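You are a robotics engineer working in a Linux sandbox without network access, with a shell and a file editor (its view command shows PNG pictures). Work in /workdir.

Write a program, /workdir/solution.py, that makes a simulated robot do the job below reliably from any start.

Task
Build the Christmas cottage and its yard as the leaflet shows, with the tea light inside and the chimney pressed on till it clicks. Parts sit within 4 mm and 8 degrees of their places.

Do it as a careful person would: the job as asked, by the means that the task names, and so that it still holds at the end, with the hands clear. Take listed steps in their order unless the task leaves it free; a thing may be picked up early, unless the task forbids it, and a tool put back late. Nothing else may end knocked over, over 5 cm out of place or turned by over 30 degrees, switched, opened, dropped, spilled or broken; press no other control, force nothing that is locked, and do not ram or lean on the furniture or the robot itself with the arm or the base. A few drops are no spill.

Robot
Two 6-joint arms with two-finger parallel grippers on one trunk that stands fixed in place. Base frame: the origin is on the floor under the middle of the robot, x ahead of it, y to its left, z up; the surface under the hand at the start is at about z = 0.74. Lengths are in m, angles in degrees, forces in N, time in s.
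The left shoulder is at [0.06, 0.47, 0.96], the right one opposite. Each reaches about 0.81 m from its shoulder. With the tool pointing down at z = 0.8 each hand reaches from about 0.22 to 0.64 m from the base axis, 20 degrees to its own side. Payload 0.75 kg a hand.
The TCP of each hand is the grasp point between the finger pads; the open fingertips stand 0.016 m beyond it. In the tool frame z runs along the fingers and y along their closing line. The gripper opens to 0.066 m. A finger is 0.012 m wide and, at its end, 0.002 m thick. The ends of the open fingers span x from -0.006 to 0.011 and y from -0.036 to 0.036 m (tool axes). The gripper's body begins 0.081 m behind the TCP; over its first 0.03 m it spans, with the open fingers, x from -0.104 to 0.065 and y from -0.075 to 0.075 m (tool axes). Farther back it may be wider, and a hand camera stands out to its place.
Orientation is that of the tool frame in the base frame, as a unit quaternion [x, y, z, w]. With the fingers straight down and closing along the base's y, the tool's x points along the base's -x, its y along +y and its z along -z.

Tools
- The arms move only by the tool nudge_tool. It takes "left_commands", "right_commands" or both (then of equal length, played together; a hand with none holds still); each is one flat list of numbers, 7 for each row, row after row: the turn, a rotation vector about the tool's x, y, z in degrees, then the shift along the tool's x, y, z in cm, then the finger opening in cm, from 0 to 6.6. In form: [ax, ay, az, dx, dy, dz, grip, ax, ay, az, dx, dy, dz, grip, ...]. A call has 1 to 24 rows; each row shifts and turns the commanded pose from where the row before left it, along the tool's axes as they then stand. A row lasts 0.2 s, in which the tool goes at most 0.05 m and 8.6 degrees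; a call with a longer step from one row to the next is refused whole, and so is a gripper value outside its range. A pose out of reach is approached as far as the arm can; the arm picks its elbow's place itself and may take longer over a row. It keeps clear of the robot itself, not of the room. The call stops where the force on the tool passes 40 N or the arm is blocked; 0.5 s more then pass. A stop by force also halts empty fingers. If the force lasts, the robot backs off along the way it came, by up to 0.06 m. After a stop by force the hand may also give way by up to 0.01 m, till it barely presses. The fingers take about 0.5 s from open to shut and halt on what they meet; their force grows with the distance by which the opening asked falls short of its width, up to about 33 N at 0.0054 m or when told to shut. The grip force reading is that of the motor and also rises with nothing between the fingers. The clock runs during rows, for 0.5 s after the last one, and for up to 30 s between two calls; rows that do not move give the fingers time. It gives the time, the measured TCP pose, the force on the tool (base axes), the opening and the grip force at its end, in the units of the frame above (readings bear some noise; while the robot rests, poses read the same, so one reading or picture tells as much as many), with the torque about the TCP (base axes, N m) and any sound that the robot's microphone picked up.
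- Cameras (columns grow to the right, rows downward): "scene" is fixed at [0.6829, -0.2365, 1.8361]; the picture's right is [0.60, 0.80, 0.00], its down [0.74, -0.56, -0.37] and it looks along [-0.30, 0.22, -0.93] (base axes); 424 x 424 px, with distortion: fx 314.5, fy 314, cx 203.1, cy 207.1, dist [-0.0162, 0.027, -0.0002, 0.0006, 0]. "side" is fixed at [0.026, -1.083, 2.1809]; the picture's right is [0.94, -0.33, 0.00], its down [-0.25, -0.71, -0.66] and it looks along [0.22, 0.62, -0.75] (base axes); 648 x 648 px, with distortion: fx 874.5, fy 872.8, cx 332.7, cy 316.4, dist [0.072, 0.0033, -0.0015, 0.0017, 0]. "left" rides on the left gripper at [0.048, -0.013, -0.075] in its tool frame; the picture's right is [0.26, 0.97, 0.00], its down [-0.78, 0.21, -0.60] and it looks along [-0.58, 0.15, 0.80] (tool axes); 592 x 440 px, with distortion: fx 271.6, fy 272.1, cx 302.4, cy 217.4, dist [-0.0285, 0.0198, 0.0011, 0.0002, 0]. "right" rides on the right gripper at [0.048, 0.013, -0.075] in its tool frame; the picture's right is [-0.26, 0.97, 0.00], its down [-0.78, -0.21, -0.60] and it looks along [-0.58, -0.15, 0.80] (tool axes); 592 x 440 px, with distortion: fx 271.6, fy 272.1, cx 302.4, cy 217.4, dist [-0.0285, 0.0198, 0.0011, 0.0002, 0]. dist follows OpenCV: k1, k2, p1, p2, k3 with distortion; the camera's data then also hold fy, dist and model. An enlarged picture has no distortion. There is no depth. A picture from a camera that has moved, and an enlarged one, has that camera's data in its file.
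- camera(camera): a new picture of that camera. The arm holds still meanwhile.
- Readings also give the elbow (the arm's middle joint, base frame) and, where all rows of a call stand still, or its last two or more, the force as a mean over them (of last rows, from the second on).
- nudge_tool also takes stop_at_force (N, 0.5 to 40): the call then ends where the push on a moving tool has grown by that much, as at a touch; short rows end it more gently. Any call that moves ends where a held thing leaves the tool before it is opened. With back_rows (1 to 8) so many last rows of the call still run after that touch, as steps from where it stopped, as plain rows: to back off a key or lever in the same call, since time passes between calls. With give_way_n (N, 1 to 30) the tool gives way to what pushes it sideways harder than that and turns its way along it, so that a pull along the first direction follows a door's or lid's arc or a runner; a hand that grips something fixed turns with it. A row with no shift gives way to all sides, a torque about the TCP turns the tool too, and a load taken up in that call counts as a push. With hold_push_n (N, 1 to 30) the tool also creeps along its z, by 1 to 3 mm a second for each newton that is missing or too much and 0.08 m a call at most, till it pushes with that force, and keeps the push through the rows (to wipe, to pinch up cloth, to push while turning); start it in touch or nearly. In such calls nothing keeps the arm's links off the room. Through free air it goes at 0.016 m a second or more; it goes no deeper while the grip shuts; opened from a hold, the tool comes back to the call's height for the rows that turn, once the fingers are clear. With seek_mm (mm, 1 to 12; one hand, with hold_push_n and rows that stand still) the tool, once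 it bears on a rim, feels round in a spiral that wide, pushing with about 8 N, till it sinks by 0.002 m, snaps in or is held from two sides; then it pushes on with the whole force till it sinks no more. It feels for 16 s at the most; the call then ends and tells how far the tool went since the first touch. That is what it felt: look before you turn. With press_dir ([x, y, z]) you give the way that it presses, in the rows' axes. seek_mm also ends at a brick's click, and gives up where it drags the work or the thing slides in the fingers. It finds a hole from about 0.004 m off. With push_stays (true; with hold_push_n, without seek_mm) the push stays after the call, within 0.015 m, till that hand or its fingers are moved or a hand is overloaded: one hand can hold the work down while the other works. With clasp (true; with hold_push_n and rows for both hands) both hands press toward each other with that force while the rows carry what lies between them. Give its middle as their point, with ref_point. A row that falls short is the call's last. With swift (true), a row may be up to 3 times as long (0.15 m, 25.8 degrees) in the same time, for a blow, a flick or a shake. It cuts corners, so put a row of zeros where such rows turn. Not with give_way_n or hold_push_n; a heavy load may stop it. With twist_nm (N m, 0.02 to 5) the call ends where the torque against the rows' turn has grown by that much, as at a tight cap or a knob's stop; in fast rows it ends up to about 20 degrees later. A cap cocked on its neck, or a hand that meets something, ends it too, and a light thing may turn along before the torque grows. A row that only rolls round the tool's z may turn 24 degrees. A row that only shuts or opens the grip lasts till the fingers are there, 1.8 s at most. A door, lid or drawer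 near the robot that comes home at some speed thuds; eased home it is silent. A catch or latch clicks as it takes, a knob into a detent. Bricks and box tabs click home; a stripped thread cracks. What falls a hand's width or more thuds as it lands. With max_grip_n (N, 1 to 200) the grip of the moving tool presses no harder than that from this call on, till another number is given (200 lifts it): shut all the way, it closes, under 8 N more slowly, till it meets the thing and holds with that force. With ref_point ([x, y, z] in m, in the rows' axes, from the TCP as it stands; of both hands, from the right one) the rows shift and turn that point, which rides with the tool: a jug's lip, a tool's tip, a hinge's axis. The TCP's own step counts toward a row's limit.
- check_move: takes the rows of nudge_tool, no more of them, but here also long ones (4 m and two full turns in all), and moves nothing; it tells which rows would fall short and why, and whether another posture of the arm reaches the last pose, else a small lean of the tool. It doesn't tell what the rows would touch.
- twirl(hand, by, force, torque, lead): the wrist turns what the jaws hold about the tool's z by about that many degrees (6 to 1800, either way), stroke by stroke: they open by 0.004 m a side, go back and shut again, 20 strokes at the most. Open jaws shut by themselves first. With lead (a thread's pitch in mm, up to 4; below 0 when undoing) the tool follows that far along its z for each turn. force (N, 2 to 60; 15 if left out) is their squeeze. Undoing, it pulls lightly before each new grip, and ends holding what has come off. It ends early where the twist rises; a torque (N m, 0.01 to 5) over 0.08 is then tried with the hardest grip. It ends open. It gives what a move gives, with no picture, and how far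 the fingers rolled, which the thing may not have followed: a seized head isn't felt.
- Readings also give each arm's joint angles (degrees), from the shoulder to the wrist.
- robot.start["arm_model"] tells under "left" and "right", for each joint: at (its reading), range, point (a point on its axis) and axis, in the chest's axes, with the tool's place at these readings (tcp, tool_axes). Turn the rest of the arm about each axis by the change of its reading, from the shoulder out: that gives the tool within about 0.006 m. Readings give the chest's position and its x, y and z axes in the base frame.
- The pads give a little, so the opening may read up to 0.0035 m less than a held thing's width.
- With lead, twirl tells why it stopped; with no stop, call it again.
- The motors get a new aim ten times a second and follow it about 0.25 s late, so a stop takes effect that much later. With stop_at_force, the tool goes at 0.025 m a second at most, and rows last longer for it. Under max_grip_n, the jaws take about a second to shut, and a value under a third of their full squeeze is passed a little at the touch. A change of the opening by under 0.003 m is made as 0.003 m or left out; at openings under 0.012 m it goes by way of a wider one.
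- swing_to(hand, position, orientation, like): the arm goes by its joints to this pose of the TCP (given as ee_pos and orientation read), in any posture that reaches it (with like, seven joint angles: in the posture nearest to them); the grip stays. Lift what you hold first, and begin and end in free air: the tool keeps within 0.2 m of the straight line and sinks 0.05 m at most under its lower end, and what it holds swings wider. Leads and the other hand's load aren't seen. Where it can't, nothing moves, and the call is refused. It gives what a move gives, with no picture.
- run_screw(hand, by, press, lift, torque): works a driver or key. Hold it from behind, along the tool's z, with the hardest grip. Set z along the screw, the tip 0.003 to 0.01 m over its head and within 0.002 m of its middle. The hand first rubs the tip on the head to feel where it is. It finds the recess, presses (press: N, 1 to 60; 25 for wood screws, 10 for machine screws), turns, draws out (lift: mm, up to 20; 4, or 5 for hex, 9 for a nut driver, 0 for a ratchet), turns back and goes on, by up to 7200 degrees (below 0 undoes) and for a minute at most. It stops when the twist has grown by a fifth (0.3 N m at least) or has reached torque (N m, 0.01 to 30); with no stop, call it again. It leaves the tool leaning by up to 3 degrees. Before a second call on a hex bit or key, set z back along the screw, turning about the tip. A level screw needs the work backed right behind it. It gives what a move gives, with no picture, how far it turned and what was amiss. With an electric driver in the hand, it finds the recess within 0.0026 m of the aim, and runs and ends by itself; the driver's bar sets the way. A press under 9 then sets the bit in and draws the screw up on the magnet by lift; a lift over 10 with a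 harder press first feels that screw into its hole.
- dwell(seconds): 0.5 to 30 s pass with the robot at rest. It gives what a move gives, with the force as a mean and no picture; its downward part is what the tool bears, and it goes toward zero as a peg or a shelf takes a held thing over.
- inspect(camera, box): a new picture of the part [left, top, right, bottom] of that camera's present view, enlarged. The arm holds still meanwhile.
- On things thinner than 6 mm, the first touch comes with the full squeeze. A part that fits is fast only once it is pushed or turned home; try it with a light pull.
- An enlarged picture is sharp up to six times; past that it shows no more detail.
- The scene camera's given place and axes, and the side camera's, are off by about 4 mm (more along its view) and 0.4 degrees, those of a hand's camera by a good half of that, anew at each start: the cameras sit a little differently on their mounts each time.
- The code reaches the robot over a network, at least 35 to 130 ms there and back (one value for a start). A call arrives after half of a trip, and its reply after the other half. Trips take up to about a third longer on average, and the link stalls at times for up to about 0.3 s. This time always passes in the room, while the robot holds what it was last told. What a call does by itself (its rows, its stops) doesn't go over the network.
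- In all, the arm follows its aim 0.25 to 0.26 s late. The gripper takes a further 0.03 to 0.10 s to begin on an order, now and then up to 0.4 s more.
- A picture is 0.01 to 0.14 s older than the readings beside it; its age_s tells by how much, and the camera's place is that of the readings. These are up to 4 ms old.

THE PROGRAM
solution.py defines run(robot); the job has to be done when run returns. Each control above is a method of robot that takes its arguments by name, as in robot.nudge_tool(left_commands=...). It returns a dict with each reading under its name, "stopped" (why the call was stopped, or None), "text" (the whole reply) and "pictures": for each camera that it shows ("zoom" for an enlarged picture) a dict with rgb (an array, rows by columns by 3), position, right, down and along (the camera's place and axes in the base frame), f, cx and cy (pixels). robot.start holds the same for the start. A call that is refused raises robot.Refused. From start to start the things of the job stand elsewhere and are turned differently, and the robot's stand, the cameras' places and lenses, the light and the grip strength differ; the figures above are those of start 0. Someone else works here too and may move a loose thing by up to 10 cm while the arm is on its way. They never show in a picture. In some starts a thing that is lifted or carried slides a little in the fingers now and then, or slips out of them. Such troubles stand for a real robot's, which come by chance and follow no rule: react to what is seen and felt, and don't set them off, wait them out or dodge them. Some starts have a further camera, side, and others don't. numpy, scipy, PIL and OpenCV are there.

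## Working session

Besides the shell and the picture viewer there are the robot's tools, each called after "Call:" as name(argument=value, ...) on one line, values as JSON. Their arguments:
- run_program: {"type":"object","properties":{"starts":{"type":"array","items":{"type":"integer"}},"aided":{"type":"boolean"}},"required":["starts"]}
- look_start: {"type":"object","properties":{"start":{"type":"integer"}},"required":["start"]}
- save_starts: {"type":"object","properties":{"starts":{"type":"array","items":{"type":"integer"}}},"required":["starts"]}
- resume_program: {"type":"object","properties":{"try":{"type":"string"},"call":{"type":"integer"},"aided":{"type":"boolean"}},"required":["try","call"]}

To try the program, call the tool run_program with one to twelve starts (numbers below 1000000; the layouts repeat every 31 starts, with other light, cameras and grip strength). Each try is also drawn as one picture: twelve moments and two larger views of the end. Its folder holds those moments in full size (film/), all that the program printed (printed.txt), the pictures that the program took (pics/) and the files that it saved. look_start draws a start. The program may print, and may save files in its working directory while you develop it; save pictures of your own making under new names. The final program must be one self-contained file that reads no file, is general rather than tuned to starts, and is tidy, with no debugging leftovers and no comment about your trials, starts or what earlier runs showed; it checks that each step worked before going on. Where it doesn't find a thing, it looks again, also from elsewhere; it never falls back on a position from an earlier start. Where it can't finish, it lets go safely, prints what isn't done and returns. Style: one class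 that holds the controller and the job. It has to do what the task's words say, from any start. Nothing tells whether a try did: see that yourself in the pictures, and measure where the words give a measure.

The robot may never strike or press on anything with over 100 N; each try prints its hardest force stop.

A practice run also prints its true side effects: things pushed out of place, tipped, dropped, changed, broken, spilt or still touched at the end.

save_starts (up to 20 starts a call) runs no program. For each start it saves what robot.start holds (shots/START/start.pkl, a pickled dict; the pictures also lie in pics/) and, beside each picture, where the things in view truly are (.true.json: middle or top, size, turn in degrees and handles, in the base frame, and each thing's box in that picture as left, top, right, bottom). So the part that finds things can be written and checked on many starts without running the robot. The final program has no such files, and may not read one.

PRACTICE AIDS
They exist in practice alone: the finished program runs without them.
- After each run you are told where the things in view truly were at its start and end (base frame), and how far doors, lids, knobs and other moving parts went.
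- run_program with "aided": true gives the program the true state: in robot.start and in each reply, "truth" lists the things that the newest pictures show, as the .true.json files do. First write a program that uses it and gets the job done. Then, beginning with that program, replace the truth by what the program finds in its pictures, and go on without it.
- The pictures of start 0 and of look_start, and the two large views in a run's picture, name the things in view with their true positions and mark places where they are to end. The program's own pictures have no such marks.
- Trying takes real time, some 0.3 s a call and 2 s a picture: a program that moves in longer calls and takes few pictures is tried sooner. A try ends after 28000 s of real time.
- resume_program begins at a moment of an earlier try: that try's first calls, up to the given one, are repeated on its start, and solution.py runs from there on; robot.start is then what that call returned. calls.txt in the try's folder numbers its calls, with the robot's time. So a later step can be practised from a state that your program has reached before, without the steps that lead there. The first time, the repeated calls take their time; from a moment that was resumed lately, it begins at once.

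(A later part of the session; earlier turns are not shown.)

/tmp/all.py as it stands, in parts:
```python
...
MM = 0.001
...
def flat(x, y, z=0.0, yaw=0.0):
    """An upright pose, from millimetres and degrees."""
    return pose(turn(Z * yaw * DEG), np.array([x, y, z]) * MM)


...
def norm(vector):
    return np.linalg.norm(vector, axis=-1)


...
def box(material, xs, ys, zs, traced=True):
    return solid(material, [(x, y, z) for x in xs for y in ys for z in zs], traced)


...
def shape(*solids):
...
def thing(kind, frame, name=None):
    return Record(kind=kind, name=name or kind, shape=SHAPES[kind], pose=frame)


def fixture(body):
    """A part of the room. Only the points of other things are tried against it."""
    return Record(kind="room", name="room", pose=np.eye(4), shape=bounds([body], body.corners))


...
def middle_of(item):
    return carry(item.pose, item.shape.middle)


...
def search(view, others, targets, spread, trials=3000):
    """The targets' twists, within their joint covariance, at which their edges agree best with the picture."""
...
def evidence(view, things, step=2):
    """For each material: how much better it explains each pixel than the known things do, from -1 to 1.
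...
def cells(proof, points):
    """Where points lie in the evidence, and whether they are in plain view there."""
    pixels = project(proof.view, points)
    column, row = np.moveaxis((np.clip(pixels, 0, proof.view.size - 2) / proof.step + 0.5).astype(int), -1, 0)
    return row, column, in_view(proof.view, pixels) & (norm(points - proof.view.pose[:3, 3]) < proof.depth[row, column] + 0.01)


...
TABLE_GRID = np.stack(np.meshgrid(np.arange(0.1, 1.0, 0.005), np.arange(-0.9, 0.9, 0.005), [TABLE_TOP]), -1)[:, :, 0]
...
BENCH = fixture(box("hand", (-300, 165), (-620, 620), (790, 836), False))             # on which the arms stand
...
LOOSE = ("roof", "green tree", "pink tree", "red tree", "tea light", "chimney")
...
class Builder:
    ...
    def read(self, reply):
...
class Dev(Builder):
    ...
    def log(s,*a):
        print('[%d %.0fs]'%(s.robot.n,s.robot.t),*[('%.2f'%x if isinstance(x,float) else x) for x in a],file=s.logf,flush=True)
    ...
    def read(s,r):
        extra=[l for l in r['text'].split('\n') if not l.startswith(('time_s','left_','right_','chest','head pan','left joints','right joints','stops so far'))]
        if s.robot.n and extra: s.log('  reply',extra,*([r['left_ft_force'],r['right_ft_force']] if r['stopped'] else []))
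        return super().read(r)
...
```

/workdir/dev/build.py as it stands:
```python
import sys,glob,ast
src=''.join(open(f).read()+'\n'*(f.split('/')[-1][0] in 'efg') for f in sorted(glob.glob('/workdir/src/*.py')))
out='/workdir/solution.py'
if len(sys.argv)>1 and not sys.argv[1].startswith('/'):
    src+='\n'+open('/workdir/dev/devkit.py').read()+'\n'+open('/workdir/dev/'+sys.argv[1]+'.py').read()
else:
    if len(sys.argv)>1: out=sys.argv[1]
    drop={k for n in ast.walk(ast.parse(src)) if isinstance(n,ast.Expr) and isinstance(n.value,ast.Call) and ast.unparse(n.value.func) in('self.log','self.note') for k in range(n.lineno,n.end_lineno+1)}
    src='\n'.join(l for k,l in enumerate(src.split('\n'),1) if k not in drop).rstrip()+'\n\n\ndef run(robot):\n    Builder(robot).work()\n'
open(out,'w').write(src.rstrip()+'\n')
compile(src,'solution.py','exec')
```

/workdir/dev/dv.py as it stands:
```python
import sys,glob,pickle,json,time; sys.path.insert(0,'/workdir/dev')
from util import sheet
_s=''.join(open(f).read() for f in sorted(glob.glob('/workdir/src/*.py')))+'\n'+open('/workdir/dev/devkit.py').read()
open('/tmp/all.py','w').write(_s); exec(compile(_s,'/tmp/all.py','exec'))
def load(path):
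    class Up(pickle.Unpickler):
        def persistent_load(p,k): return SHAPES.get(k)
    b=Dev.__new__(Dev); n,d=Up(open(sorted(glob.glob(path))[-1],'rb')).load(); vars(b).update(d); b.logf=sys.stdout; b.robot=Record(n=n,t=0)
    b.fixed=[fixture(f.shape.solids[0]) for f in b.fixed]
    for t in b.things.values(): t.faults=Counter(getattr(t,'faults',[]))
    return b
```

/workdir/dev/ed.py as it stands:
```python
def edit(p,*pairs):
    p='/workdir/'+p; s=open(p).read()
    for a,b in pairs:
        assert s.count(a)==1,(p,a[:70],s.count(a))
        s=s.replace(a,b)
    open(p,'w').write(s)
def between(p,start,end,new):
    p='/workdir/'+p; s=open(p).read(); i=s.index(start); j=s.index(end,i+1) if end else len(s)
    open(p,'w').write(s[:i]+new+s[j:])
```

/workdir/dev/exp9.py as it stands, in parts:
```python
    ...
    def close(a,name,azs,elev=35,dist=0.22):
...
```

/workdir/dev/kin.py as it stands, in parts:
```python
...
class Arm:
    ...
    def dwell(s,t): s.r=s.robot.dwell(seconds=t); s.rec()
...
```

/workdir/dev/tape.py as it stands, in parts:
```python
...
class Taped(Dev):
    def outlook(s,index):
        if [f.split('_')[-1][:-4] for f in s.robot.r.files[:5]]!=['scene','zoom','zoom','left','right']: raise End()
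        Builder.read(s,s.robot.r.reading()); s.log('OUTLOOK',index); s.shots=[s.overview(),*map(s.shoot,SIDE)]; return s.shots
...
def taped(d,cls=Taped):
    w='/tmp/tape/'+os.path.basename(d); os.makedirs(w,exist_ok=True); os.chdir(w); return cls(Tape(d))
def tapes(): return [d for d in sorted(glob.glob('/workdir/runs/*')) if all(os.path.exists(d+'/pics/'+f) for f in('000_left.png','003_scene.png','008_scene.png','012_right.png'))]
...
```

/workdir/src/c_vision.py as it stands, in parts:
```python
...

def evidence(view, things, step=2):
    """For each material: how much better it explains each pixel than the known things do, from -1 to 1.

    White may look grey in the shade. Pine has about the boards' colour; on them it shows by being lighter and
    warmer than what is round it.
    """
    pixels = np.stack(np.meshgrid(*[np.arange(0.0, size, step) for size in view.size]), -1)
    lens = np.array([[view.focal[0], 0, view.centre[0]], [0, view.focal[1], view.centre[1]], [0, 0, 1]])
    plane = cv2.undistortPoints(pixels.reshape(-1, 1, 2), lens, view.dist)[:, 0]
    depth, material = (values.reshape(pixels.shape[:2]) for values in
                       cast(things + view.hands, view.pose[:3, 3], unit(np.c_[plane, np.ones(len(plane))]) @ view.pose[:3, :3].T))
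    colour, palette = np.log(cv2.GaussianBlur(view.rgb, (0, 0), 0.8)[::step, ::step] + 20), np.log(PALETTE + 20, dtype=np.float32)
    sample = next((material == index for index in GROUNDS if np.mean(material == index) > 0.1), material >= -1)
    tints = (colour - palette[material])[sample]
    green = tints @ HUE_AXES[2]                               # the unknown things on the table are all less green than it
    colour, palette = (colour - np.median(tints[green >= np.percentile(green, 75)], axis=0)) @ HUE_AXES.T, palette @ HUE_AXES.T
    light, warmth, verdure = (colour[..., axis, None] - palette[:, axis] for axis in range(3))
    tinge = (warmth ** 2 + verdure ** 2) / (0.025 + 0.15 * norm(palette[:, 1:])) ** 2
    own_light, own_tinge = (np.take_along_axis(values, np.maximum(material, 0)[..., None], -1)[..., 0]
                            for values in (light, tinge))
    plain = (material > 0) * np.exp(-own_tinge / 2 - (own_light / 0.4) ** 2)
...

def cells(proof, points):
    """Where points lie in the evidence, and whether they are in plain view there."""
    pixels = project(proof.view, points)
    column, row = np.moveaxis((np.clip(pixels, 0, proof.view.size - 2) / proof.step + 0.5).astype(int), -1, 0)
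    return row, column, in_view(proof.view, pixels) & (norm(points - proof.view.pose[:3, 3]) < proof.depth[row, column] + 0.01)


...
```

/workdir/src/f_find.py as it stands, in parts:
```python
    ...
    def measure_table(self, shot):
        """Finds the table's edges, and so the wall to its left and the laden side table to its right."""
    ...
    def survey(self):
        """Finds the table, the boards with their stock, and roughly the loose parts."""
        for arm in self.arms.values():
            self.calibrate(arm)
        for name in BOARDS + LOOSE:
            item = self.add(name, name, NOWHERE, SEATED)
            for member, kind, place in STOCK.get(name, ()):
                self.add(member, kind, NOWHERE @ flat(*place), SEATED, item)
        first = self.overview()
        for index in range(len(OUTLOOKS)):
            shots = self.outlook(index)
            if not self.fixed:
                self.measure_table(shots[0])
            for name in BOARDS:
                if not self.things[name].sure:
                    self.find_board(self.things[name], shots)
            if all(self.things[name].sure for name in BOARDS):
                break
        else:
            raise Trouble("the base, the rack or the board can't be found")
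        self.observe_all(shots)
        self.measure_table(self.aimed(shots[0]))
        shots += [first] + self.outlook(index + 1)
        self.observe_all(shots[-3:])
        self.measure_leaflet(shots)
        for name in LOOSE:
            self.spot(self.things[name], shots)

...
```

View /workdir/v/a.png

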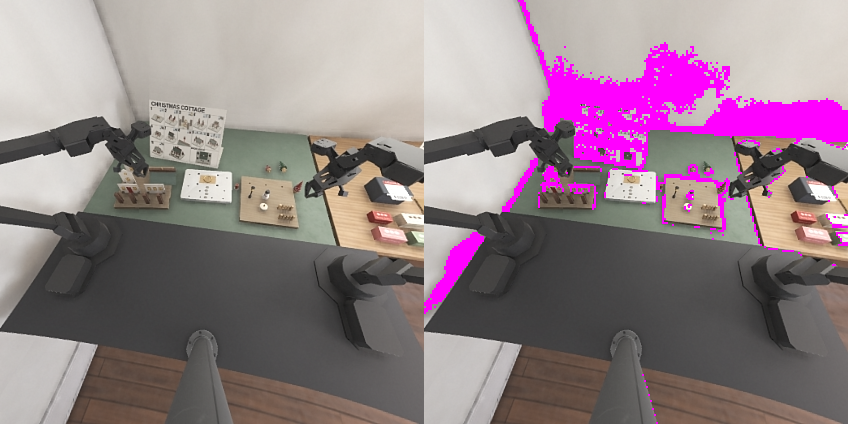

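```bash
cd /workdir/dev && cat > t108.py <<'EOF'
from tape import *
def table(v,things):
    proof=evidence(v,things); row,column,plain=cells(proof,TABLE_GRID); cost=proof.cost[row,column]
    green=ndimage.binary_opening(plain&(cost[...,1]<np.minimum(cost[...,0],1.4)),iterations=3)
    (right,top),(left,_)=np.percentile(TABLE_GRID[green][:,1:]/MM,[.5,99.5],axis=0)
    near=np.percentile(TABLE_GRID[0,green.argmax(1)[green.any(1)],0],20)/MM
    g=(proof.cost[...,1]<np.minimum(proof.cost[...,0],1.4)); s=proof.depth>0
    return np.array([near,right,left,100*s.mean(),100*g[s].mean()])
R={}
for d in tapes():
    S=int(d.split('start')[1])
    if any(S==x[0] for x in R.get(S%31,[])): continue
    b=taped(d); b.robot.r.files=b.robot.r.files[5:]; v=b.outlook(0)[0].views[0]
    R.setdefault(S%31,[]).append((S,table(v,[thing("backdrop", flat(550, 0, 520))]),table(v,[BENCH,fixture(box("table",(90,1010),(-910,910),(720,740),False))])))
for L in sorted(R):
    a=np.array([x[1] for x in R[L]]); c=np.array([x[2] for x in R[L]])
    print(L,len(a),'old',a[0,:3].astype(int),'±',np.ptp(a[:,:3],axis=0).max().astype(int),a[:,3:].min(0).astype(int),'new d',int(abs(a-c)[:,:3].max()),'±',np.ptp(c[:,:3],axis=0).max().astype(int),c[:,3:].min(0).astype(int))
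EOF
export OMP_NUM_THREADS=1; python t108.py
```

```text
0 3 old [ 265 -574  610] ± 15 [72 35] new d 0 ± 15 [54 45]
1 3 old [ 225 -509  675] ± 350 [59  9] new d 320 ± 20 [14 35]
2 3 old [ 270 -579  600] ± 20 [87 30] new d 0 ± 20 [53 46]
3 2 old [ 265 -584  600] ± 15 [84 25] new d 0 ± 15 [49 39]
4 3 old [ 270 -574  610] ± 5 [74 24] new d 0 ± 5 [46 39]
5 2 old [ 270 -579  600] ± 15 [78 34] new d 0 ± 15 [56 43]
6 2 old [ 280 -574  610] ± 5 [84 33] new d 0 ± 5 [61 44]
7 2 old [ 260 -579  625] ± 15 [77 32] new d 0 ± 15 [57 41]
8 1 old [ 225 -474  725] ± 0 [87 27] new d 0 ± 0 [50 46]
9 2 old [ 270 -579  620] ± 10 [77 23] new d 0 ± 10 [42 41]
10 1 old [ 275 -569  610] ± 0 [79 31] new d 0 ± 0 [55 41]
11 2 old [ 328 -474  720] ± 10 [86 25] new d 2 ± 10 [46 38]
12 1 old [ 315 -529  660] ± 0 [80 28] new d 0 ± 0 [46 42]
13 2 old [ 275 -579  605] ± 5 [86 33] new d 0 ± 5 [56 46]
14 3 old [ 270 -574  610] ± 10 [83 31] new d 0 ± 10 [58 43]
15 1 old [ 275 -474  715] ± 0 [83 30] new d 0 ± 0 [50 48]
16 3 old [ 225 -579  605] ± 20 [87 23] new d 0 ± 20 [45 44]
17 2 old [ 325 -539  650] ± 25 [86 26] new d 5 ± 20 [48 38]
18 2 old [ 265 -589  605] ± 25 [88 28] new d 5 ± 25 [50 43]
19 4 old [ 270 -565  620] ± 24 [81 28] new d 0 ± 25 [46 46]
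20 2 old [ 330 -539  660] ± 15 [86 25] new d 4 ± 15 [50 34]
21 2 old [ 280 -579  610] ± 15 [86 28] new d 0 ± 15 [51 40]
22 2 old [ 325 -579  615] ± 5 [73 20] new d 0 ± 5 [37 34]
23 3 old [ 280 -589  610] ± 15 [80 25] new d 5 ± 10 [52 37]
24 2 old [ 275 -574  615] ± 10 [85 31] new d 0 ± 10 [56 44]
25 2 old [ 330 -574  615] ± 60 [87 24] new d 0 ± 60 [52 33]
26 2 old [ 275 -584  615] ± 5 [85 23] new d 5 ± 5 [45 40]
27 2 old [ 321 -479  710] ± 5 [72 26] new d 4 ± 5 [41 38]
28 2 old [ 315 -574  620] ± 15 [85 30] new d 0 ± 15 [59 39]
29 5 old [ 375 -574  620] ± 25 [78 23] new d 0 ± 25 [44 34]
30 2 old [ 315 -574  620] ± 10 [87 29] new d 0 ± 10 [55 38]
```

```bash
cd /workdir && python - <<'EOF'
import sys; sys.path.insert(0,'/workdir/dev')
from ed import *
edit('src/c_vision.py',("""if np.mean(material == index) > 0.1), material >= -1)""","""if np.sum(material == index) > 0.1 * np.sum(material > 0)),
                  material >= -1)"""))
edit('src/f_find.py',("""[thing("backdrop", flat(550, 0, 520))])""","""[BENCH, fixture(box("table", (90, 1010), (-910, 910), (720, 740), False))])"""),
("""            if not self.fixed:
                self.measure_table(shots[0])
""","""            self.measure_table(shots[0])
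"""))
EOF
cat > dev/t109.py <<'EOF'
from tape import *
seen={}
for d in tapes(): seen[int(d.split('start')[1])]=d
for S,d in sorted(seen.items(),key=lambda x:(x[0]%31,x[0]))[int(sys.argv[1])::2]:
    b=taped(d); b.keep=False; e=''
    try: b.survey()
    except (End,Trouble) as x: e=repr(x)
    b.logf.close(); B=[l.split()[6] for l in open('log.txt') if 'BOARD' in l]
    L=b.fixed[5].shape.solids[0] if len(b.fixed)>5 else None
    print(S%31,S,*B,'leaf',L and (np.r_[L.low[:2],L.high[1]]*1e3).astype(int),' '.join('%d,%d'%tuple(middle_of(b.things[n])[:2]*100) for n in LOOSE),e,flush=True)
EOF
cd dev; export OMP_NUM_THREADS=1; nohup python t109.py 0 > /tmp/s0 2>&1 &
cd /workdir/dev; OMP_NUM_THREADS=1 nohup python t109.py 1 > /tmp/s1 2>&1 &
cd /workdir; ls runs/045_start90/film | tr '\n' ' '; ls -v runs/045_start90/pics | grep scene.png | sed 's/_.*//' | tr '\n' ' '
```

```text
00_0s.png 01_83s.png 02_152s.png 03_214s.png 04_327s.png 05_506s.png 06_771s.png 07_908s.png 08_1133s.png 09_1260s.png 10_1517s.png 11_1644s.png 000 003 008 016 029 040 052 067 076 081 096 137 532 785 790 803 813 823 833 843 853 863 873 883 
```

View /workdir/runs/045_start90/film.png

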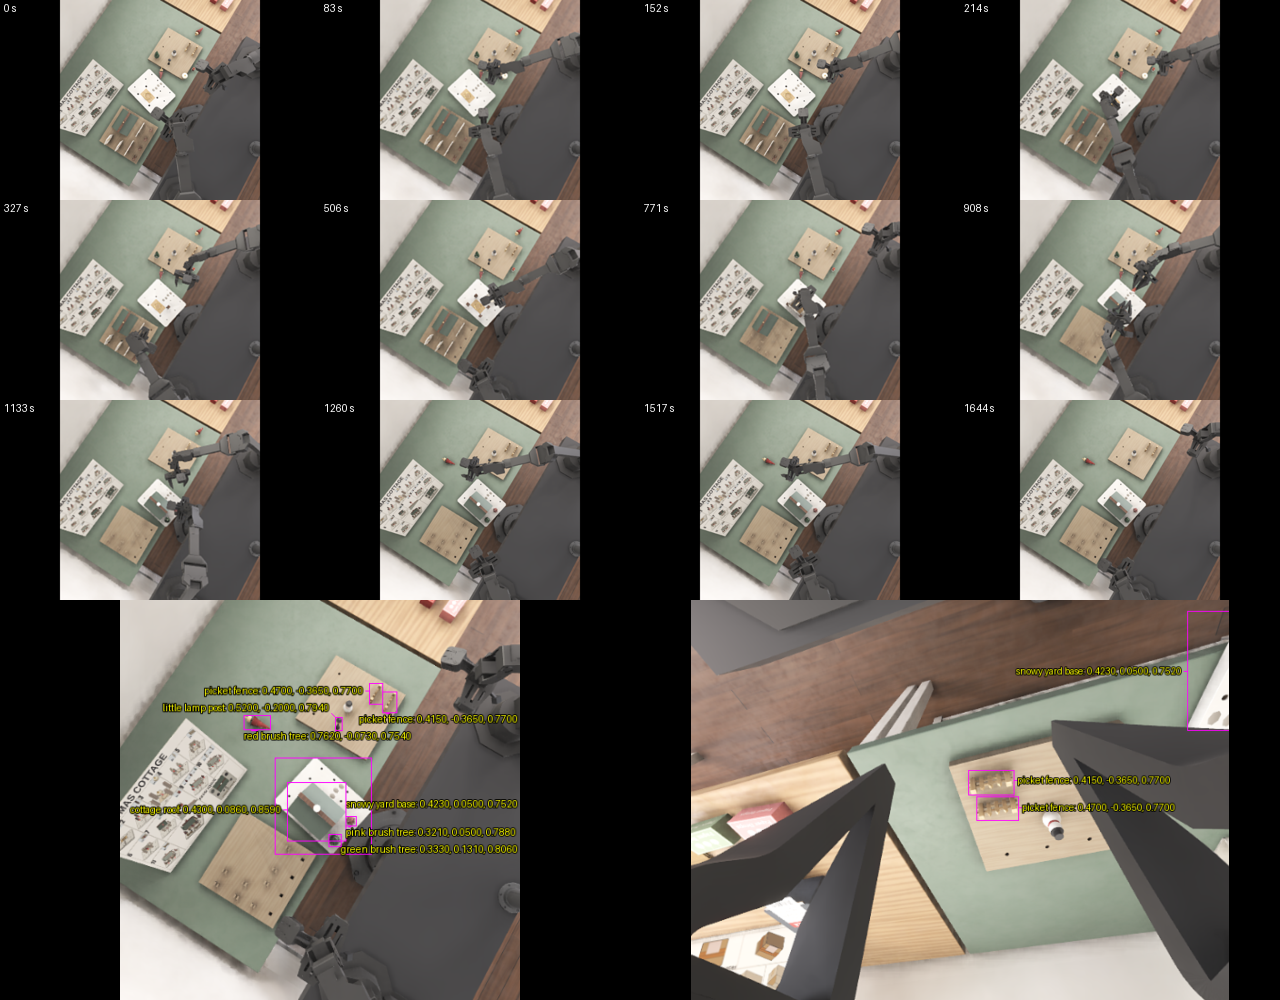

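```bash
cd /workdir; p=runs/045_start90/pics; f=$(ls -v $p/*.png | awk -F/ '{split($NF,a,"_"); if (a[1]+0>=735 && a[1]+0<=792) print}' | grep -v zoom); echo $f | sed 's/runs[^ ]*pics.//g'; dev/show v/a.png 4 250 $(echo $f | cut -d' ' -f1-12); sed -n '700,750p' runs/045_start90/calls.txt | awk '{printf "%s:%d%s ",$1,$2,substr($4,1,1)}'
```

```text
735_right.png 736_left.png 739_right.png 741_left.png 745_right.png 758_right.png 760_left.png 764_left.png 770_right.png 772_left.png 779_left.png 783_left.png 785_scene.png 790_scene.png
700:1162n 701:1162n 702:1164n 703:1165n 704:1167n 705:1175n 706:1178n 707:1183n 708:1186n 709:1190n 710:1190c 711:1190i 712:1191c 713:1191i 714:1194n 715:1195c 716:1196n 717:1197n 718:1200n 719:1201n 720:1203n 721:1203c 722:1203i 723:1203c 724:1203i 725:1210n 726:1214n 727:1216n 728:1217s 729:1220n 730:1220c 731:1220i 732:1226n 733:1227n 734:1227c 735:1228i 736:1228c 737:1228i 738:1234n 739:1236n 740:1240n 741:1240c 742:1240i 743:1240i 744:1240c 745:1240c 746:1249n 747:1252n 748:1252c 749:1253i 750:1258n 
```

View /workdir/v/a.png

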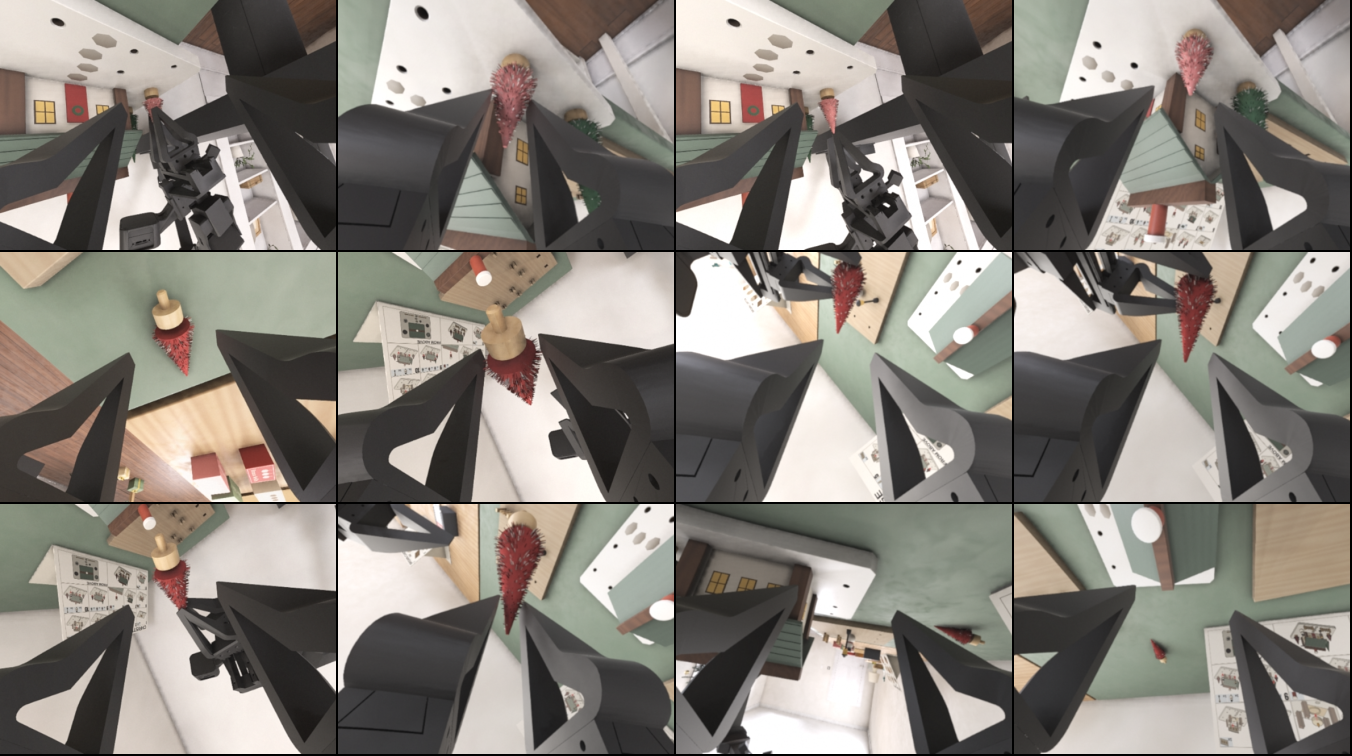

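```bash
cd /workdir; python - <<'EOF'
import glob,re,collections
C=collections.defaultdict(list)
for d in sorted(glob.glob('runs/0[2-4]*_start*')):
    r=int(d[5:8])
    if r<28 or r in(42,43): continue
    try: L=open(d+'/log.txt').read().split('\n')
    except: continue
    last=None
    for l in L:
        m=re.search(r'closed ([a-z ]+?)(?: \d)? ([\d.]+) ([\d.]+) \[',l)
        if m: last=[d[5:],float(m[2]),0]; C[m[1],m[3]].append(last)
        if 'DROP' in l and last: last[2]=-1
        if 'slipped out' in l and last and last[2]==0: last[2]=1
for k,v in sorted(C.items()):
    if 'tree' in k[0] or any(x[2]==1 for x in v): print(k,len(v),'open %.1f..%.1f'%(min(x[1] for x in v),max(x[1] for x in v)),[(x[0],x[1]) for x in v if x[2]==1])
EOF
cat /tmp/s0 /tmp/s1 | wc -l; dev/show v/a.png 2 440 runs/045_start90/pics/77[13]_zoom.png; ls runs/045_start90/pics/77*png
```

```text
('chimney', '21.00') 48 open 18.8..19.7 [('040_start76', 18.8)]
('door wall', '4.00') 69 open 2.7..6.0 [('028_start7', 2.7)]
('gable', '7.14') 1 open 6.0..6.0 [('034_start91', 6.0)]
('gable', '8.19') 2 open 5.7..7.1 [('034_start60', 7.1)]
('green tree', '15.00') 30 open 12.5..16.8 []
('green tree', '22.00') 10 open 19.9..20.6 []
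('green tree', '25.00') 24 open 22.4..26.6 [('033_start28', 25.8)]
('green tree', '41.00') 40 open 39.6..40.5 []
('pink tree', '14.00') 13 open 11.6..20.2 [('030_start19', 13.3)]
('pink tree', '22.00') 20 open 0.0..20.7 []
('pink tree', '25.00') 1 open 26.7..26.7 []
('pink tree', '33.00') 70 open 31.8..35.7 []
('red tree', '15.00') 20 open 11.7..16.2 [('041_start72', 15.1)]
('red tree', '22.00') 14 open 20.3..20.7 []
('red tree', '25.00') 10 open 23.5..25.9 []
('red tree', '37.00') 59 open 35.6..36.5 []
('roof', '14.00') 69 open 12.9..13.3 [('028_start37', 13.2), ('041_start107', 13.2)]
('window wall', '10.00') 3 open 9.4..18.7 [('029_start44', 9.4)]
0
runs/045_start90/pics/770_right.png
runs/045_start90/pics/771_zoom.png
runs/045_start90/pics/772_left.png
runs/045_start90/pics/773_zoom.png
runs/045_start90/pics/779_left.png
```

View /workdir/v/a.png

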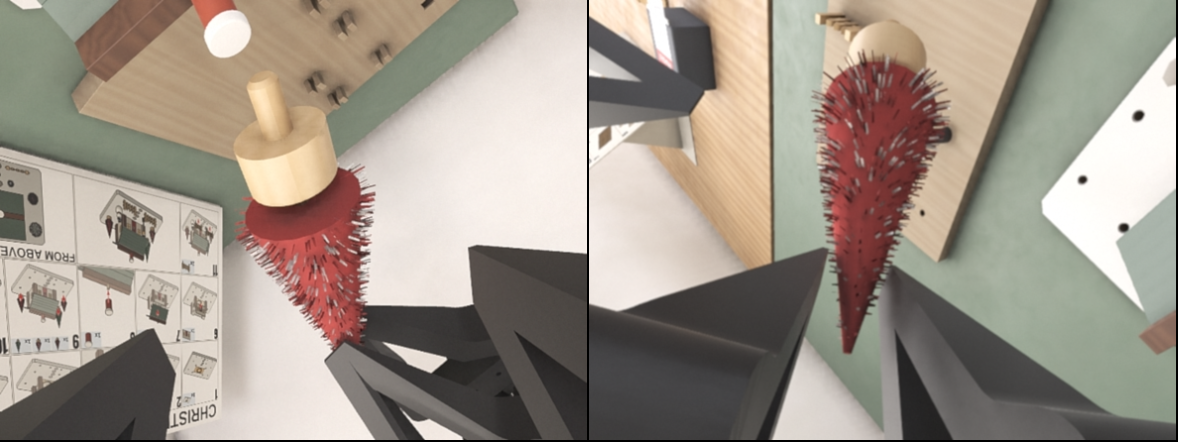

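```bash
cd /workdir; cat > solution.py <<'EOF'
import numpy as np
def run(robot):
    def show(tag, r):
        print(tag, r['time_s'], '%.4f' % r['left_opening'], r['left_grip_force'], r['stopped'])
    for k in range(3):
        show('rest', robot.dwell(seconds=10))
    for name, row in (('shift', [0, 0, 0, 0, 0, -3, 0]), ('tilt', [0, 6.5, 0, 0, 0, 0, 0]), ('roll', [0, 0, 6.5, 0, 0, 0, 0])):
        for k in range(2):
            show(name, robot.nudge_tool(left_commands=(row * 3 + [-v for v in row] * 3) * 4))
EOF
sleep 240; cat /tmp/s0 /tmp/s1 | wc -l; grep -B12 -A1 "slipped out" runs/041_start72/log.txt | grep -v "see#" | cut -c1-170; grep -B12 -A1 "slipped out" runs/033_start28/log.txt | grep -v "see#" | cut -c1-170
```

```text
8
[660 1085s] lowered [-0.1   0.05 -0.19 -0.01  0.18 -0.02]
[666 1089s] RESULT pink tree [-0.12 -0.19 -0.47 -1.07  0.55 -0.  ]
[666 1089s] ===== red tree 1482s real
[666 1089s] PLAN red tree 12.9s start right 45/r2 0.28 end left 52/r0 0.94 meet 52/r0 0.4 = 9.3
[676 1122s] closed red tree 15.10 15.00 [ 0.1   0.   -0.67 -0.    0.01 -0.  ]
[678 1125s] PLAN red tree 7.8s start right 45/r2 0.00 end left 52/r0 0.86 meet 52/r0 0.5 = 9.0
[679 1138s]   reply ['stopped in row 17 (right hand): the held thing left the tool; the commanded pose is now the measured one'] [0.9, -0.9, 0.2] [0.2, 0.2, 0.9]
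[679 1138s] TROUBLE the red tree slipped out of the fingers
[682 1143s]   doubt
[594 1002s] home 15 [-1.97  1.1  -5.48] [-6.9, 5.2, 1.8]
[595 1003s] home 20 [-1.13  0.88 -6.06] [-4.7, 1.9, 6.4]
[596 1004s]   reply ['heard: snap']
[596 1004s] home 25 [-1.34  0.56 -7.09] [-7.6, 4.7, 10.6]
[600 1008s] HOME [-0.22 -0.15 -0.4  -0.05  0.08 -0.14] [ 0.19 -0.06  1.13  0.18  0.36 -0.  ]
[600 1008s] ===== roof 1219s real
[600 1008s] ===== green tree 1219s real
[600 1008s] PLAN green tree 0.7s start right 45/r1 0.30 end right 45/r1 0.29  = 2.3
[607 1020s] closed green tree 25.80 25.00 [-0.23 -0.    0.18 -0.   -0.15  0.  ]
[608 1022s]   reply ['stopped in row 6 (right hand): the held thing left the tool; the commanded pose is now the measured one'] [-7.6, 6.1, -3.3] [4.9, 1.1, 0.9]
[609 1024s] TROUBLE the green tree slipped out of the fingers
[611 1027s]   doubt
```

Call:
resume_program(try="045_start90", call=724)

```text
start 90: the program ran to its end; ended at 1269 s after 9 calls; force stops 0; side effects: none; picture: runs/046_start90/film.png
truly, at the start (base frame, m): snowy yard base middle [0.516, 0.028, 0.752], turned -14.0 degrees; grooved corner post middle [0.386, 0.436, 0.785], turned -90.0 degrees; grooved corner post middle [0.386, 0.37, 0.785], turned -90.0 degrees; grooved corner post middle [0.387, 0.304, 0.785], turned -90.0 degrees; grooved corner post middle [0.387, 0.238, 0.785], turned -90.0 degrees; door wall middle [0.446, 0.402, 0.793], turned -90.0 degrees; window wall middle [0.447, 0.272, 0.793], turned -90.0 degrees; gable wall middle [0.506, 0.422, 0.812], turned -90.0 degrees; gable wall middle [0.581, 0.423, 0.812], turned -90.0 degrees; battery tea light middle [0.385, -0.182, 0.776], turned -104.0 degrees; cottage roof middle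 [0.557, 0.286, 0.794], turned -90.0 degrees; picket fence middle [0.415, -0.365, 0.77], turned -90.0 degrees; picket fence middle [0.47, -0.365, 0.77], turned -90.0 degrees; green brush tree middle [0.615, -0.2, 0.804], turned -90.0 degrees; pink brush tree middle [0.53, -0.117, 0.753], turned -152.0 degrees; red brush tree middle [0.46, -0.517, 0.754], turned 2.0 degrees
truly, at the end (base frame, m): snowy yard base middle [0.423, 0.05, 0.752], turned -11.0 degrees; grooved corner post middle [0.384, 0.131, 0.787], turned -101.0 degrees; grooved corner post middle [0.488, 0.111, 0.788], turned 169.0 degrees; grooved corner post middle [0.474, 0.038, 0.787], turned 79.0 degrees; grooved corner post middle [0.37, 0.058, 0.787], turned -11.0 degrees; door wall middle [0.423, 0.048, 0.795], turned 169.0 degrees; window wall middle [0.437, 0.121, 0.795], turned -11.0 degrees; gable wall middle [0.482, 0.076, 0.814], turned 79.0 degrees; gable wall middle [0.377, 0.096, 0.814], turned 79.0 degrees; battery tea light middle [0.429, 0.084, 0.778], turned 120.0 degrees; cottage roof middle [0.43, 0.086, 0.859], turned 169.0 degrees; picket fence middle [0.415, -0.365, 0.77], turned -90.0 degrees; picket fence middle [0.47, -0.365, 0.77], turned -90.0 degrees; green brush tree middle [0.333, 0.131, 0.806], turned -137.0 degrees; pink brush tree middle [0.321, 0.05, 0.788], turned 5.0 degrees; red brush tree middle [0.595, -0.092, 0.754], turned 50.0 degrees
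rest 1214.5 0.0152 7.1 None
rest 1225.0 0.0152 6.9 None
rest 1235.6 0.0152 7.0 None
shift 1241.8 0.0000 7.8 stopped in row 24 (left hand): the held thing left the tool; the commanded pose is now the measured one
shift 1247.1 0.0000 7.8 None
tilt 1252.5 0.0000 8.4 None
tilt 1258.1 0.0000 7.7 None
roll 1263.5 0.0000 8.1 None
roll 1268.8 0.0000 7.8 None
```

```bash
cd /workdir; cat > solution.py <<'EOF'
def run(robot):
    out = []
    for k in range(22):
        r = robot.nudge_tool(left_commands=[0, 0, 0, 0, 0, 1 if k % 2 else -1, 0] * 8)
        out.append('%.1f' % (r['left_opening'] * 1e3))
        if r['stopped'] or r['left_opening'] < 0.001:
            break
    print(*out, r['time_s'], r['stopped'])
EOF
```

```text
(no output)
```

Call:
resume_program(try="045_start90", call=724)

```text
start 90: the program ran to its end; ended at 1228 s after 11 calls; force stops 0; side effects: none; picture: runs/047_start90/film.png
truly, at the start (base frame, m): snowy yard base middle [0.516, 0.028, 0.752], turned -14.0 degrees; grooved corner post middle [0.386, 0.436, 0.785], turned -90.0 degrees; grooved corner post middle [0.386, 0.37, 0.785], turned -90.0 degrees; grooved corner post middle [0.387, 0.304, 0.785], turned -90.0 degrees; grooved corner post middle [0.387, 0.238, 0.785], turned -90.0 degrees; door wall middle [0.446, 0.402, 0.793], turned -90.0 degrees; window wall middle [0.447, 0.272, 0.793], turned -90.0 degrees; gable wall middle [0.506, 0.422, 0.812], turned -90.0 degrees; gable wall middle [0.581, 0.423, 0.812], turned -90.0 degrees; battery tea light middle [0.385, -0.182, 0.776], turned -104.0 degrees; cottage roof middle [0.557, 0.286, 0.794], turned -90.0 degrees; picket fence middle [0.415, -0.365, 0.77], turned -90.0 degrees; picket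 fence middle [0.47, -0.365, 0.77], turned -90.0 degrees; green brush tree middle [0.615, -0.2, 0.804], turned -90.0 degrees; pink brush tree middle [0.53, -0.117, 0.753], turned -152.0 degrees; red brush tree middle [0.46, -0.517, 0.754], turned 2.0 degrees
truly, at the end (base frame, m): snowy yard base middle [0.423, 0.05, 0.752], turned -11.0 degrees; grooved corner post middle [0.384, 0.131, 0.787], turned -101.0 degrees; grooved corner post middle [0.474, 0.038, 0.787], turned 79.0 degrees; grooved corner post middle [0.37, 0.058, 0.787], turned -11.0 degrees; door wall middle [0.423, 0.048, 0.795], turned 169.0 degrees; gable wall middle [0.377, 0.096, 0.814], turned 79.0 degrees; cottage roof middle [0.43, 0.086, 0.859], turned 169.0 degrees; picket fence middle [0.415, -0.365, 0.77], turned -90.0 degrees; picket fence middle [0.47, -0.365, 0.77], turned -90.0 degrees; green brush tree middle [0.333, 0.131, 0.806], turned -137.0 degrees; pink brush tree middle [0.321, 0.05, 0.788], turned 5.0 degrees; red brush tree middle [0.563, -0.095, 0.754], turned 39.0 degrees; little lamp post middle [0.52, -0.2, 0.794], turned -90.0 degrees; wooden snowman middle [0.525, -0.275, 0.782], turned -90.0 degrees; round chimney middle [0.43, 0.086, 0.898], turned -7.0 degrees; second cottage parts board middle [0.52, -0.29, 0.749], turned -90.0 degrees
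15.2 15.2 15.2 15.2 15.2 15.2 15.2 15.2 15.2 15.2 0.0 1227.5 stopped in row 5 (left hand): the held thing left the tool; the commanded pose is now the measured one
```

```bash
cd /workdir; python dev/build.py; f=""; for s in 92 93 157 189 221 253; do f="$f $(ls -v runs/045_start$s/pics/*_right.png | tail -1)"; done; dev/show v/a.png 3 380 $f; cat /tmp/s0 /tmp/s1 | wc -l; cat /tmp/s0 /tmp/s1 | sort -n -k1,1 -k2,2 | head -8 | cut -c1-120
```

```text
46
0 0 0.92 0.78 0.87 leaf [697 -79 575] 57,30 56,-21 62,-22 32,-43 33,-19 28,-36 
0 62 0.92 0.79 0.83 leaf [697 -79 450] 57,30 56,-21 62,-22 32,-43 33,-19 28,-36 
0 93 0.92 0.76 0.88 leaf [702 -79 560] 57,30 56,-21 62,-22 32,-43 33,-19 28,-36 
1 1 0.93 0.79 0.87 leaf [617 -19 620] 49,32 67,-33 64,-25 50,-39 36,-20 48,-8 
1 63 0.92 0.80 0.87 leaf [617 -29 500] 49,31 67,-33 64,-25 49,-38 36,-21 35,-20 
1 125 0.92 0.80 0.87 leaf [622 -24 625] 49,31 67,-33 64,-25 49,-38 36,-20 48,-8 
2 2 0.93 0.77 0.87 leaf [707 -29 555] 57,29 54,-19 38,-43 59,-29 39,-22 28,-12 
2 64 0.94 0.81 0.87 leaf [707 -29 550] 57,29 54,-19 38,-44 59,-29 39,-22 28,-13 
```

View /workdir/v/a.png

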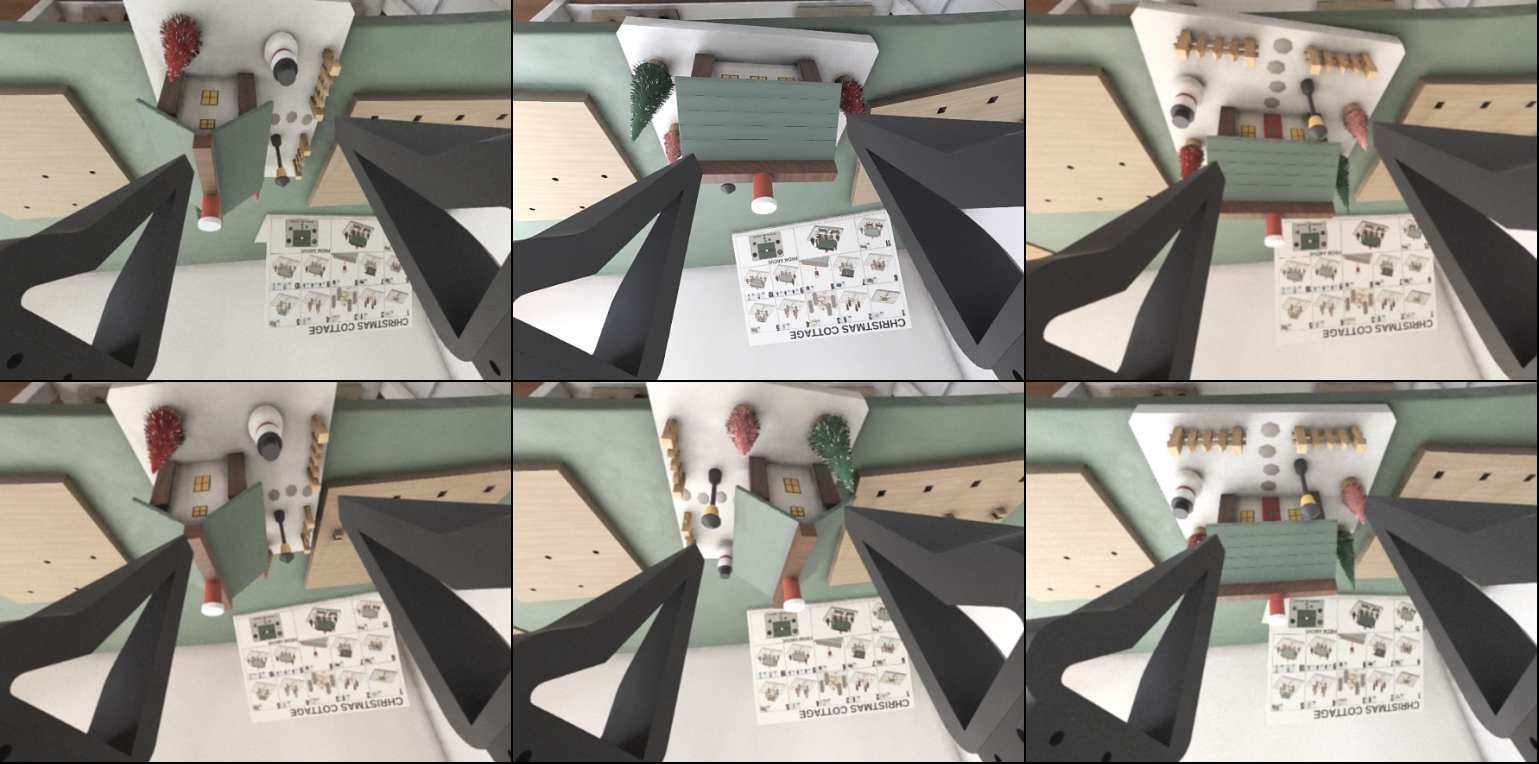

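```bash
cd /workdir; while pgrep -f t109.py >/dev/null; do sleep 10; done; python - <<'EOF'
import re,numpy as np,collections
R=collections.defaultdict(list)
for l in open('/tmp/s0').readlines()+open('/tmp/s1').readlines():
    m=re.match(r'(\d+) (\d+) ([\d. ]+) leaf (\[.*\]|None) ((?:-?\d+,-?\d+ )+)(.*)',l)
    if not m: print('??',l[:100]); continue
    R[int(m[1])].append((int(m[2]),[float(x) for x in m[3].split()],m[4],np.array([[int(v) for v in p.split(',')] for p in m[5].split()]),m[6]))
A=[x for v in R.values() for x in v]; print(len(A),'min shares',np.sort([x[1] for x in A if len(x[1])==3],axis=0)[:4].T)
for L,v in sorted(R.items()):
    for x in v:
        if len(x[1])!=3 or x[4]: print(L,x[0],x[1],x[4])
    P=np.array([x[3] for x in v]); bad=np.flatnonzero(np.ptp(P,axis=0).max(1)>3)
    for k in bad: print(L,'part',k,[(x[0],*map(int,x[3][k])) for x in v])
    F=np.array([[int(u) for u in x[2][1:-1].split()] if x[2]!='None' else [0,0,0] for x in v])
    if np.ptp(F[:,:2],axis=0).max()>30 or F[:,0].min()<600: print(L,'leaf',[(x[0],x[2]) for x in v])
EOF
grep -n "def \|^class\|ev(" dev/mc.py | cut -c1-150 | head -30
```

```text
Still running in the background as job /tmp/bash_jobs.1000/27b28e3ed9a4 (pid 16038).
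```

```bash
kill -- -$(cat /tmp/bash_jobs.1000/27b28e3ed9a4/pid); cd /workdir; ps aux | grep "python t10[9]" | wc -l; cat > dev/t110.py <<'EOF'
import re,numpy as np,collections
R=collections.defaultdict(list)
for l in open('/tmp/s0').readlines()+open('/tmp/s1').readlines():
    m=re.match(r'(\d+) (\d+) ([\d. ]+) leaf (\[.*\]|None) ((?:-?\d+,-?\d+ )+)(.*)',l)
    if not m: print('??',l[:100]); continue
    R[int(m[1])].append((int(m[2]),[float(x) for x in m[3].split()],m[4],np.array([[int(v) for v in p.split(',')] for p in m[5].split()]),m[6]))
A=[x for v in R.values() for x in v]; print(len(A),'min shares',np.sort([x[1] for x in A if len(x[1])==3],axis=0)[:4].T)
for L,v in sorted(R.items()):
    for x in v:
        if len(x[1])!=3 or x[4]: print(L,x[0],x[1],x[4])
    P=np.array([x[3] for x in v]); bad=np.flatnonzero(np.ptp(P,axis=0).max(1)>3)
    for k in bad: print(L,'part',k,[(x[0],*map(int,x[3][k])) for x in v])
    F=np.array([[int(u) for u in x[2][1:-1].replace('-',' -').split()] if x[2]!='None' else [0,0,0] for x in v])
    if np.ptp(F[:,:2],axis=0).max()>30 or F[:,0].min()<600: print(L,'leaf',[(x[0],x[2]) for x in v])
EOF
python dev/t110.py; grep -n "def \|^class" dev/mc.py | cut -c1-170 | head -30; tail -12 dev/mc.py | cut -c1-200
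```

```text
0
68 min shares [[0.85 0.87 0.88 0.89]
 [0.75 0.76 0.76 0.76]
 [0.81 0.81 0.81 0.82]]
1 part 5 [(63, 35, -20), (1, 48, -8), (125, 48, -8)]
4 part 4 [(66, 30, -30), (4, 0, 0), (221, 30, -30)]
16 leaf [(47, '[592  15 595]'), (16, '[602  15 605]'), (78, '[592  20 600]')]
19 part 2 [(19, 31, -36), (81, 70, -31), (50, 70, -31), (112, 31, -36)]
19 part 5 [(19, 31, -29), (81, 31, -29), (50, 60, -45), (112, 31, -29)]
23 part 4 [(23, 38, -22), (85, 38, -21), (54, 55, -6)]
25 part 4 [(56, 54, 2), (25, 72, -30)]
25 part 5 [(56, 71, -30), (25, 40, -32)]
26 part 2 [(88, 36, -44), (26, 56, -49)]
29 part 5 [(60, 47, -45), (122, 62, -33), (29, 62, -33), (91, 47, -44), (153, 47, -44)]
5:def room(near,right,left,leaf):
9:class Sim(Builder):
10:    def __init__(s,seed,out=None):
17:    def log(s,*a):
20:    def note(s,t): pass
22:    def find_grooves(s,*a): pass
23:    def plan(s,item,*a,**k):
28:    def rest(s,kind,R,xy,sink=0):
31:    def draw(s,name):
46:    def survey(s):
73:    def outlook(s,index):
76:    def tick(s):
79:    def follow(s,arm,path,pace=0,rest=1,free=True,**o):
83:    def send(s,arm,aims,rest=0,**o): return s.follow(arm,aims or [arm.joints])
84:    def set_grip(s,arm,opening,**o):
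86:    def close_on(s,arm,item,grip):
88:    def press(s,arm,start,force,shift):
93:    def look(s,arms,focus,close=None):
101:    def pinpoint(s,item):
108:    def review(s): return True
109:    def keep(s,tag):
112:    def travel(s,arm,goal,alone=False,room=()):
116:    def make_room(s,item,seat): s.keep('room '+item.name); super().make_room(item,seat)
117:    def hand_over(s,item,m): s.events.append('h:'+item.name[:4]); super().hand_over(item,m)
118:    def build(s,name,*a):
121:    def finish(s):
        if s.left_of(STEPS): Dev.dump(s,'/tmp/mc/%d.pkl'%s.seed,(0,{k:v for k,v in vars(s).items() if k not in('out','robot')}))
        super().finish()
if __name__=='__main__':
    import io,contextlib,collections; os.makedirs('/tmp/mc',exist_ok=True)
    for seed in eval(sys.argv[1]):
        if seed<31 and seed not in L: continue
        t=time.time(); b=Sim(seed); o=io.StringIO()
        try:
            with contextlib.redirect_stdout(o): b.work()
        except Exception: traceback.print_exc(file=b.out); b.events.append('EXC')
        left=[x[0] for x in b.left_of(STEPS)]
        print(seed,'FAIL '+left[0] if left else 'ok','%.0fs n=%d'%(time.time()-t,b.n),'; '.join(k+'*%d'%v*(v>1) for k,v in collections.Counter(b.events).items()),flush=True)
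```

```bash
cd /workdir/dev; cat > t111.py <<'EOF'
from tape import *
import dv
src=open('/workdir/src/c_vision.py').read(); i=src.index('def evidence'); j=src.index('def cells')
exec(src[i:j].replace("np.sum(material == index) > 0.1 * np.sum(material > 0)","np.mean(material == index) > 0.1"),vars(dv))
seen={}
for d in tapes(): seen[int(d.split('start')[1])]=d
for S in eval(sys.argv[1]):
    b=taped(seen[S]); b.keep=False; b.survey(); old=' '.join('%d,%d'%tuple(middle_of(b.things[n])[:2]*100) for n in LOOSE)
    new=[l.split('] ')[1].strip() for l in open('/tmp/s0').readlines()+open('/tmp/s1').readlines() if l.split()[1]==str(S)][0]
    print(seen[S][14:],[(k,a,c) for k,(a,c) in enumerate(zip(old.split(),new.split())) if norm(np.subtract(eval(a),eval(c)))>3],flush=True)
EOF
export OMP_NUM_THREADS=1; (timeout 550 python t111.py "[63,4,50,54,56,25]" > /tmp/o0 2>&1 & timeout 550 python t111.py "[88,81,19,122,29,60]" > /tmp/o1 2>&1; wait); cat /tmp/o0 /tmp/o1 | tr '\n' ';'; sed -n 86,87p mc.py | cut -c1-250
```

```text
040_start63 [];043_start4 [];032_start50 [];032_start54 [];038_start56 [];033_start25 [];044_start88 [];033_start81 [];032_start19 [];038_start122 [];037_start29 [];037_start60 [];    def close_on(s,arm,item,grip):
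        s.width=grip.width; r=super().close_on(arm,item,grip); del s.width; return r
```

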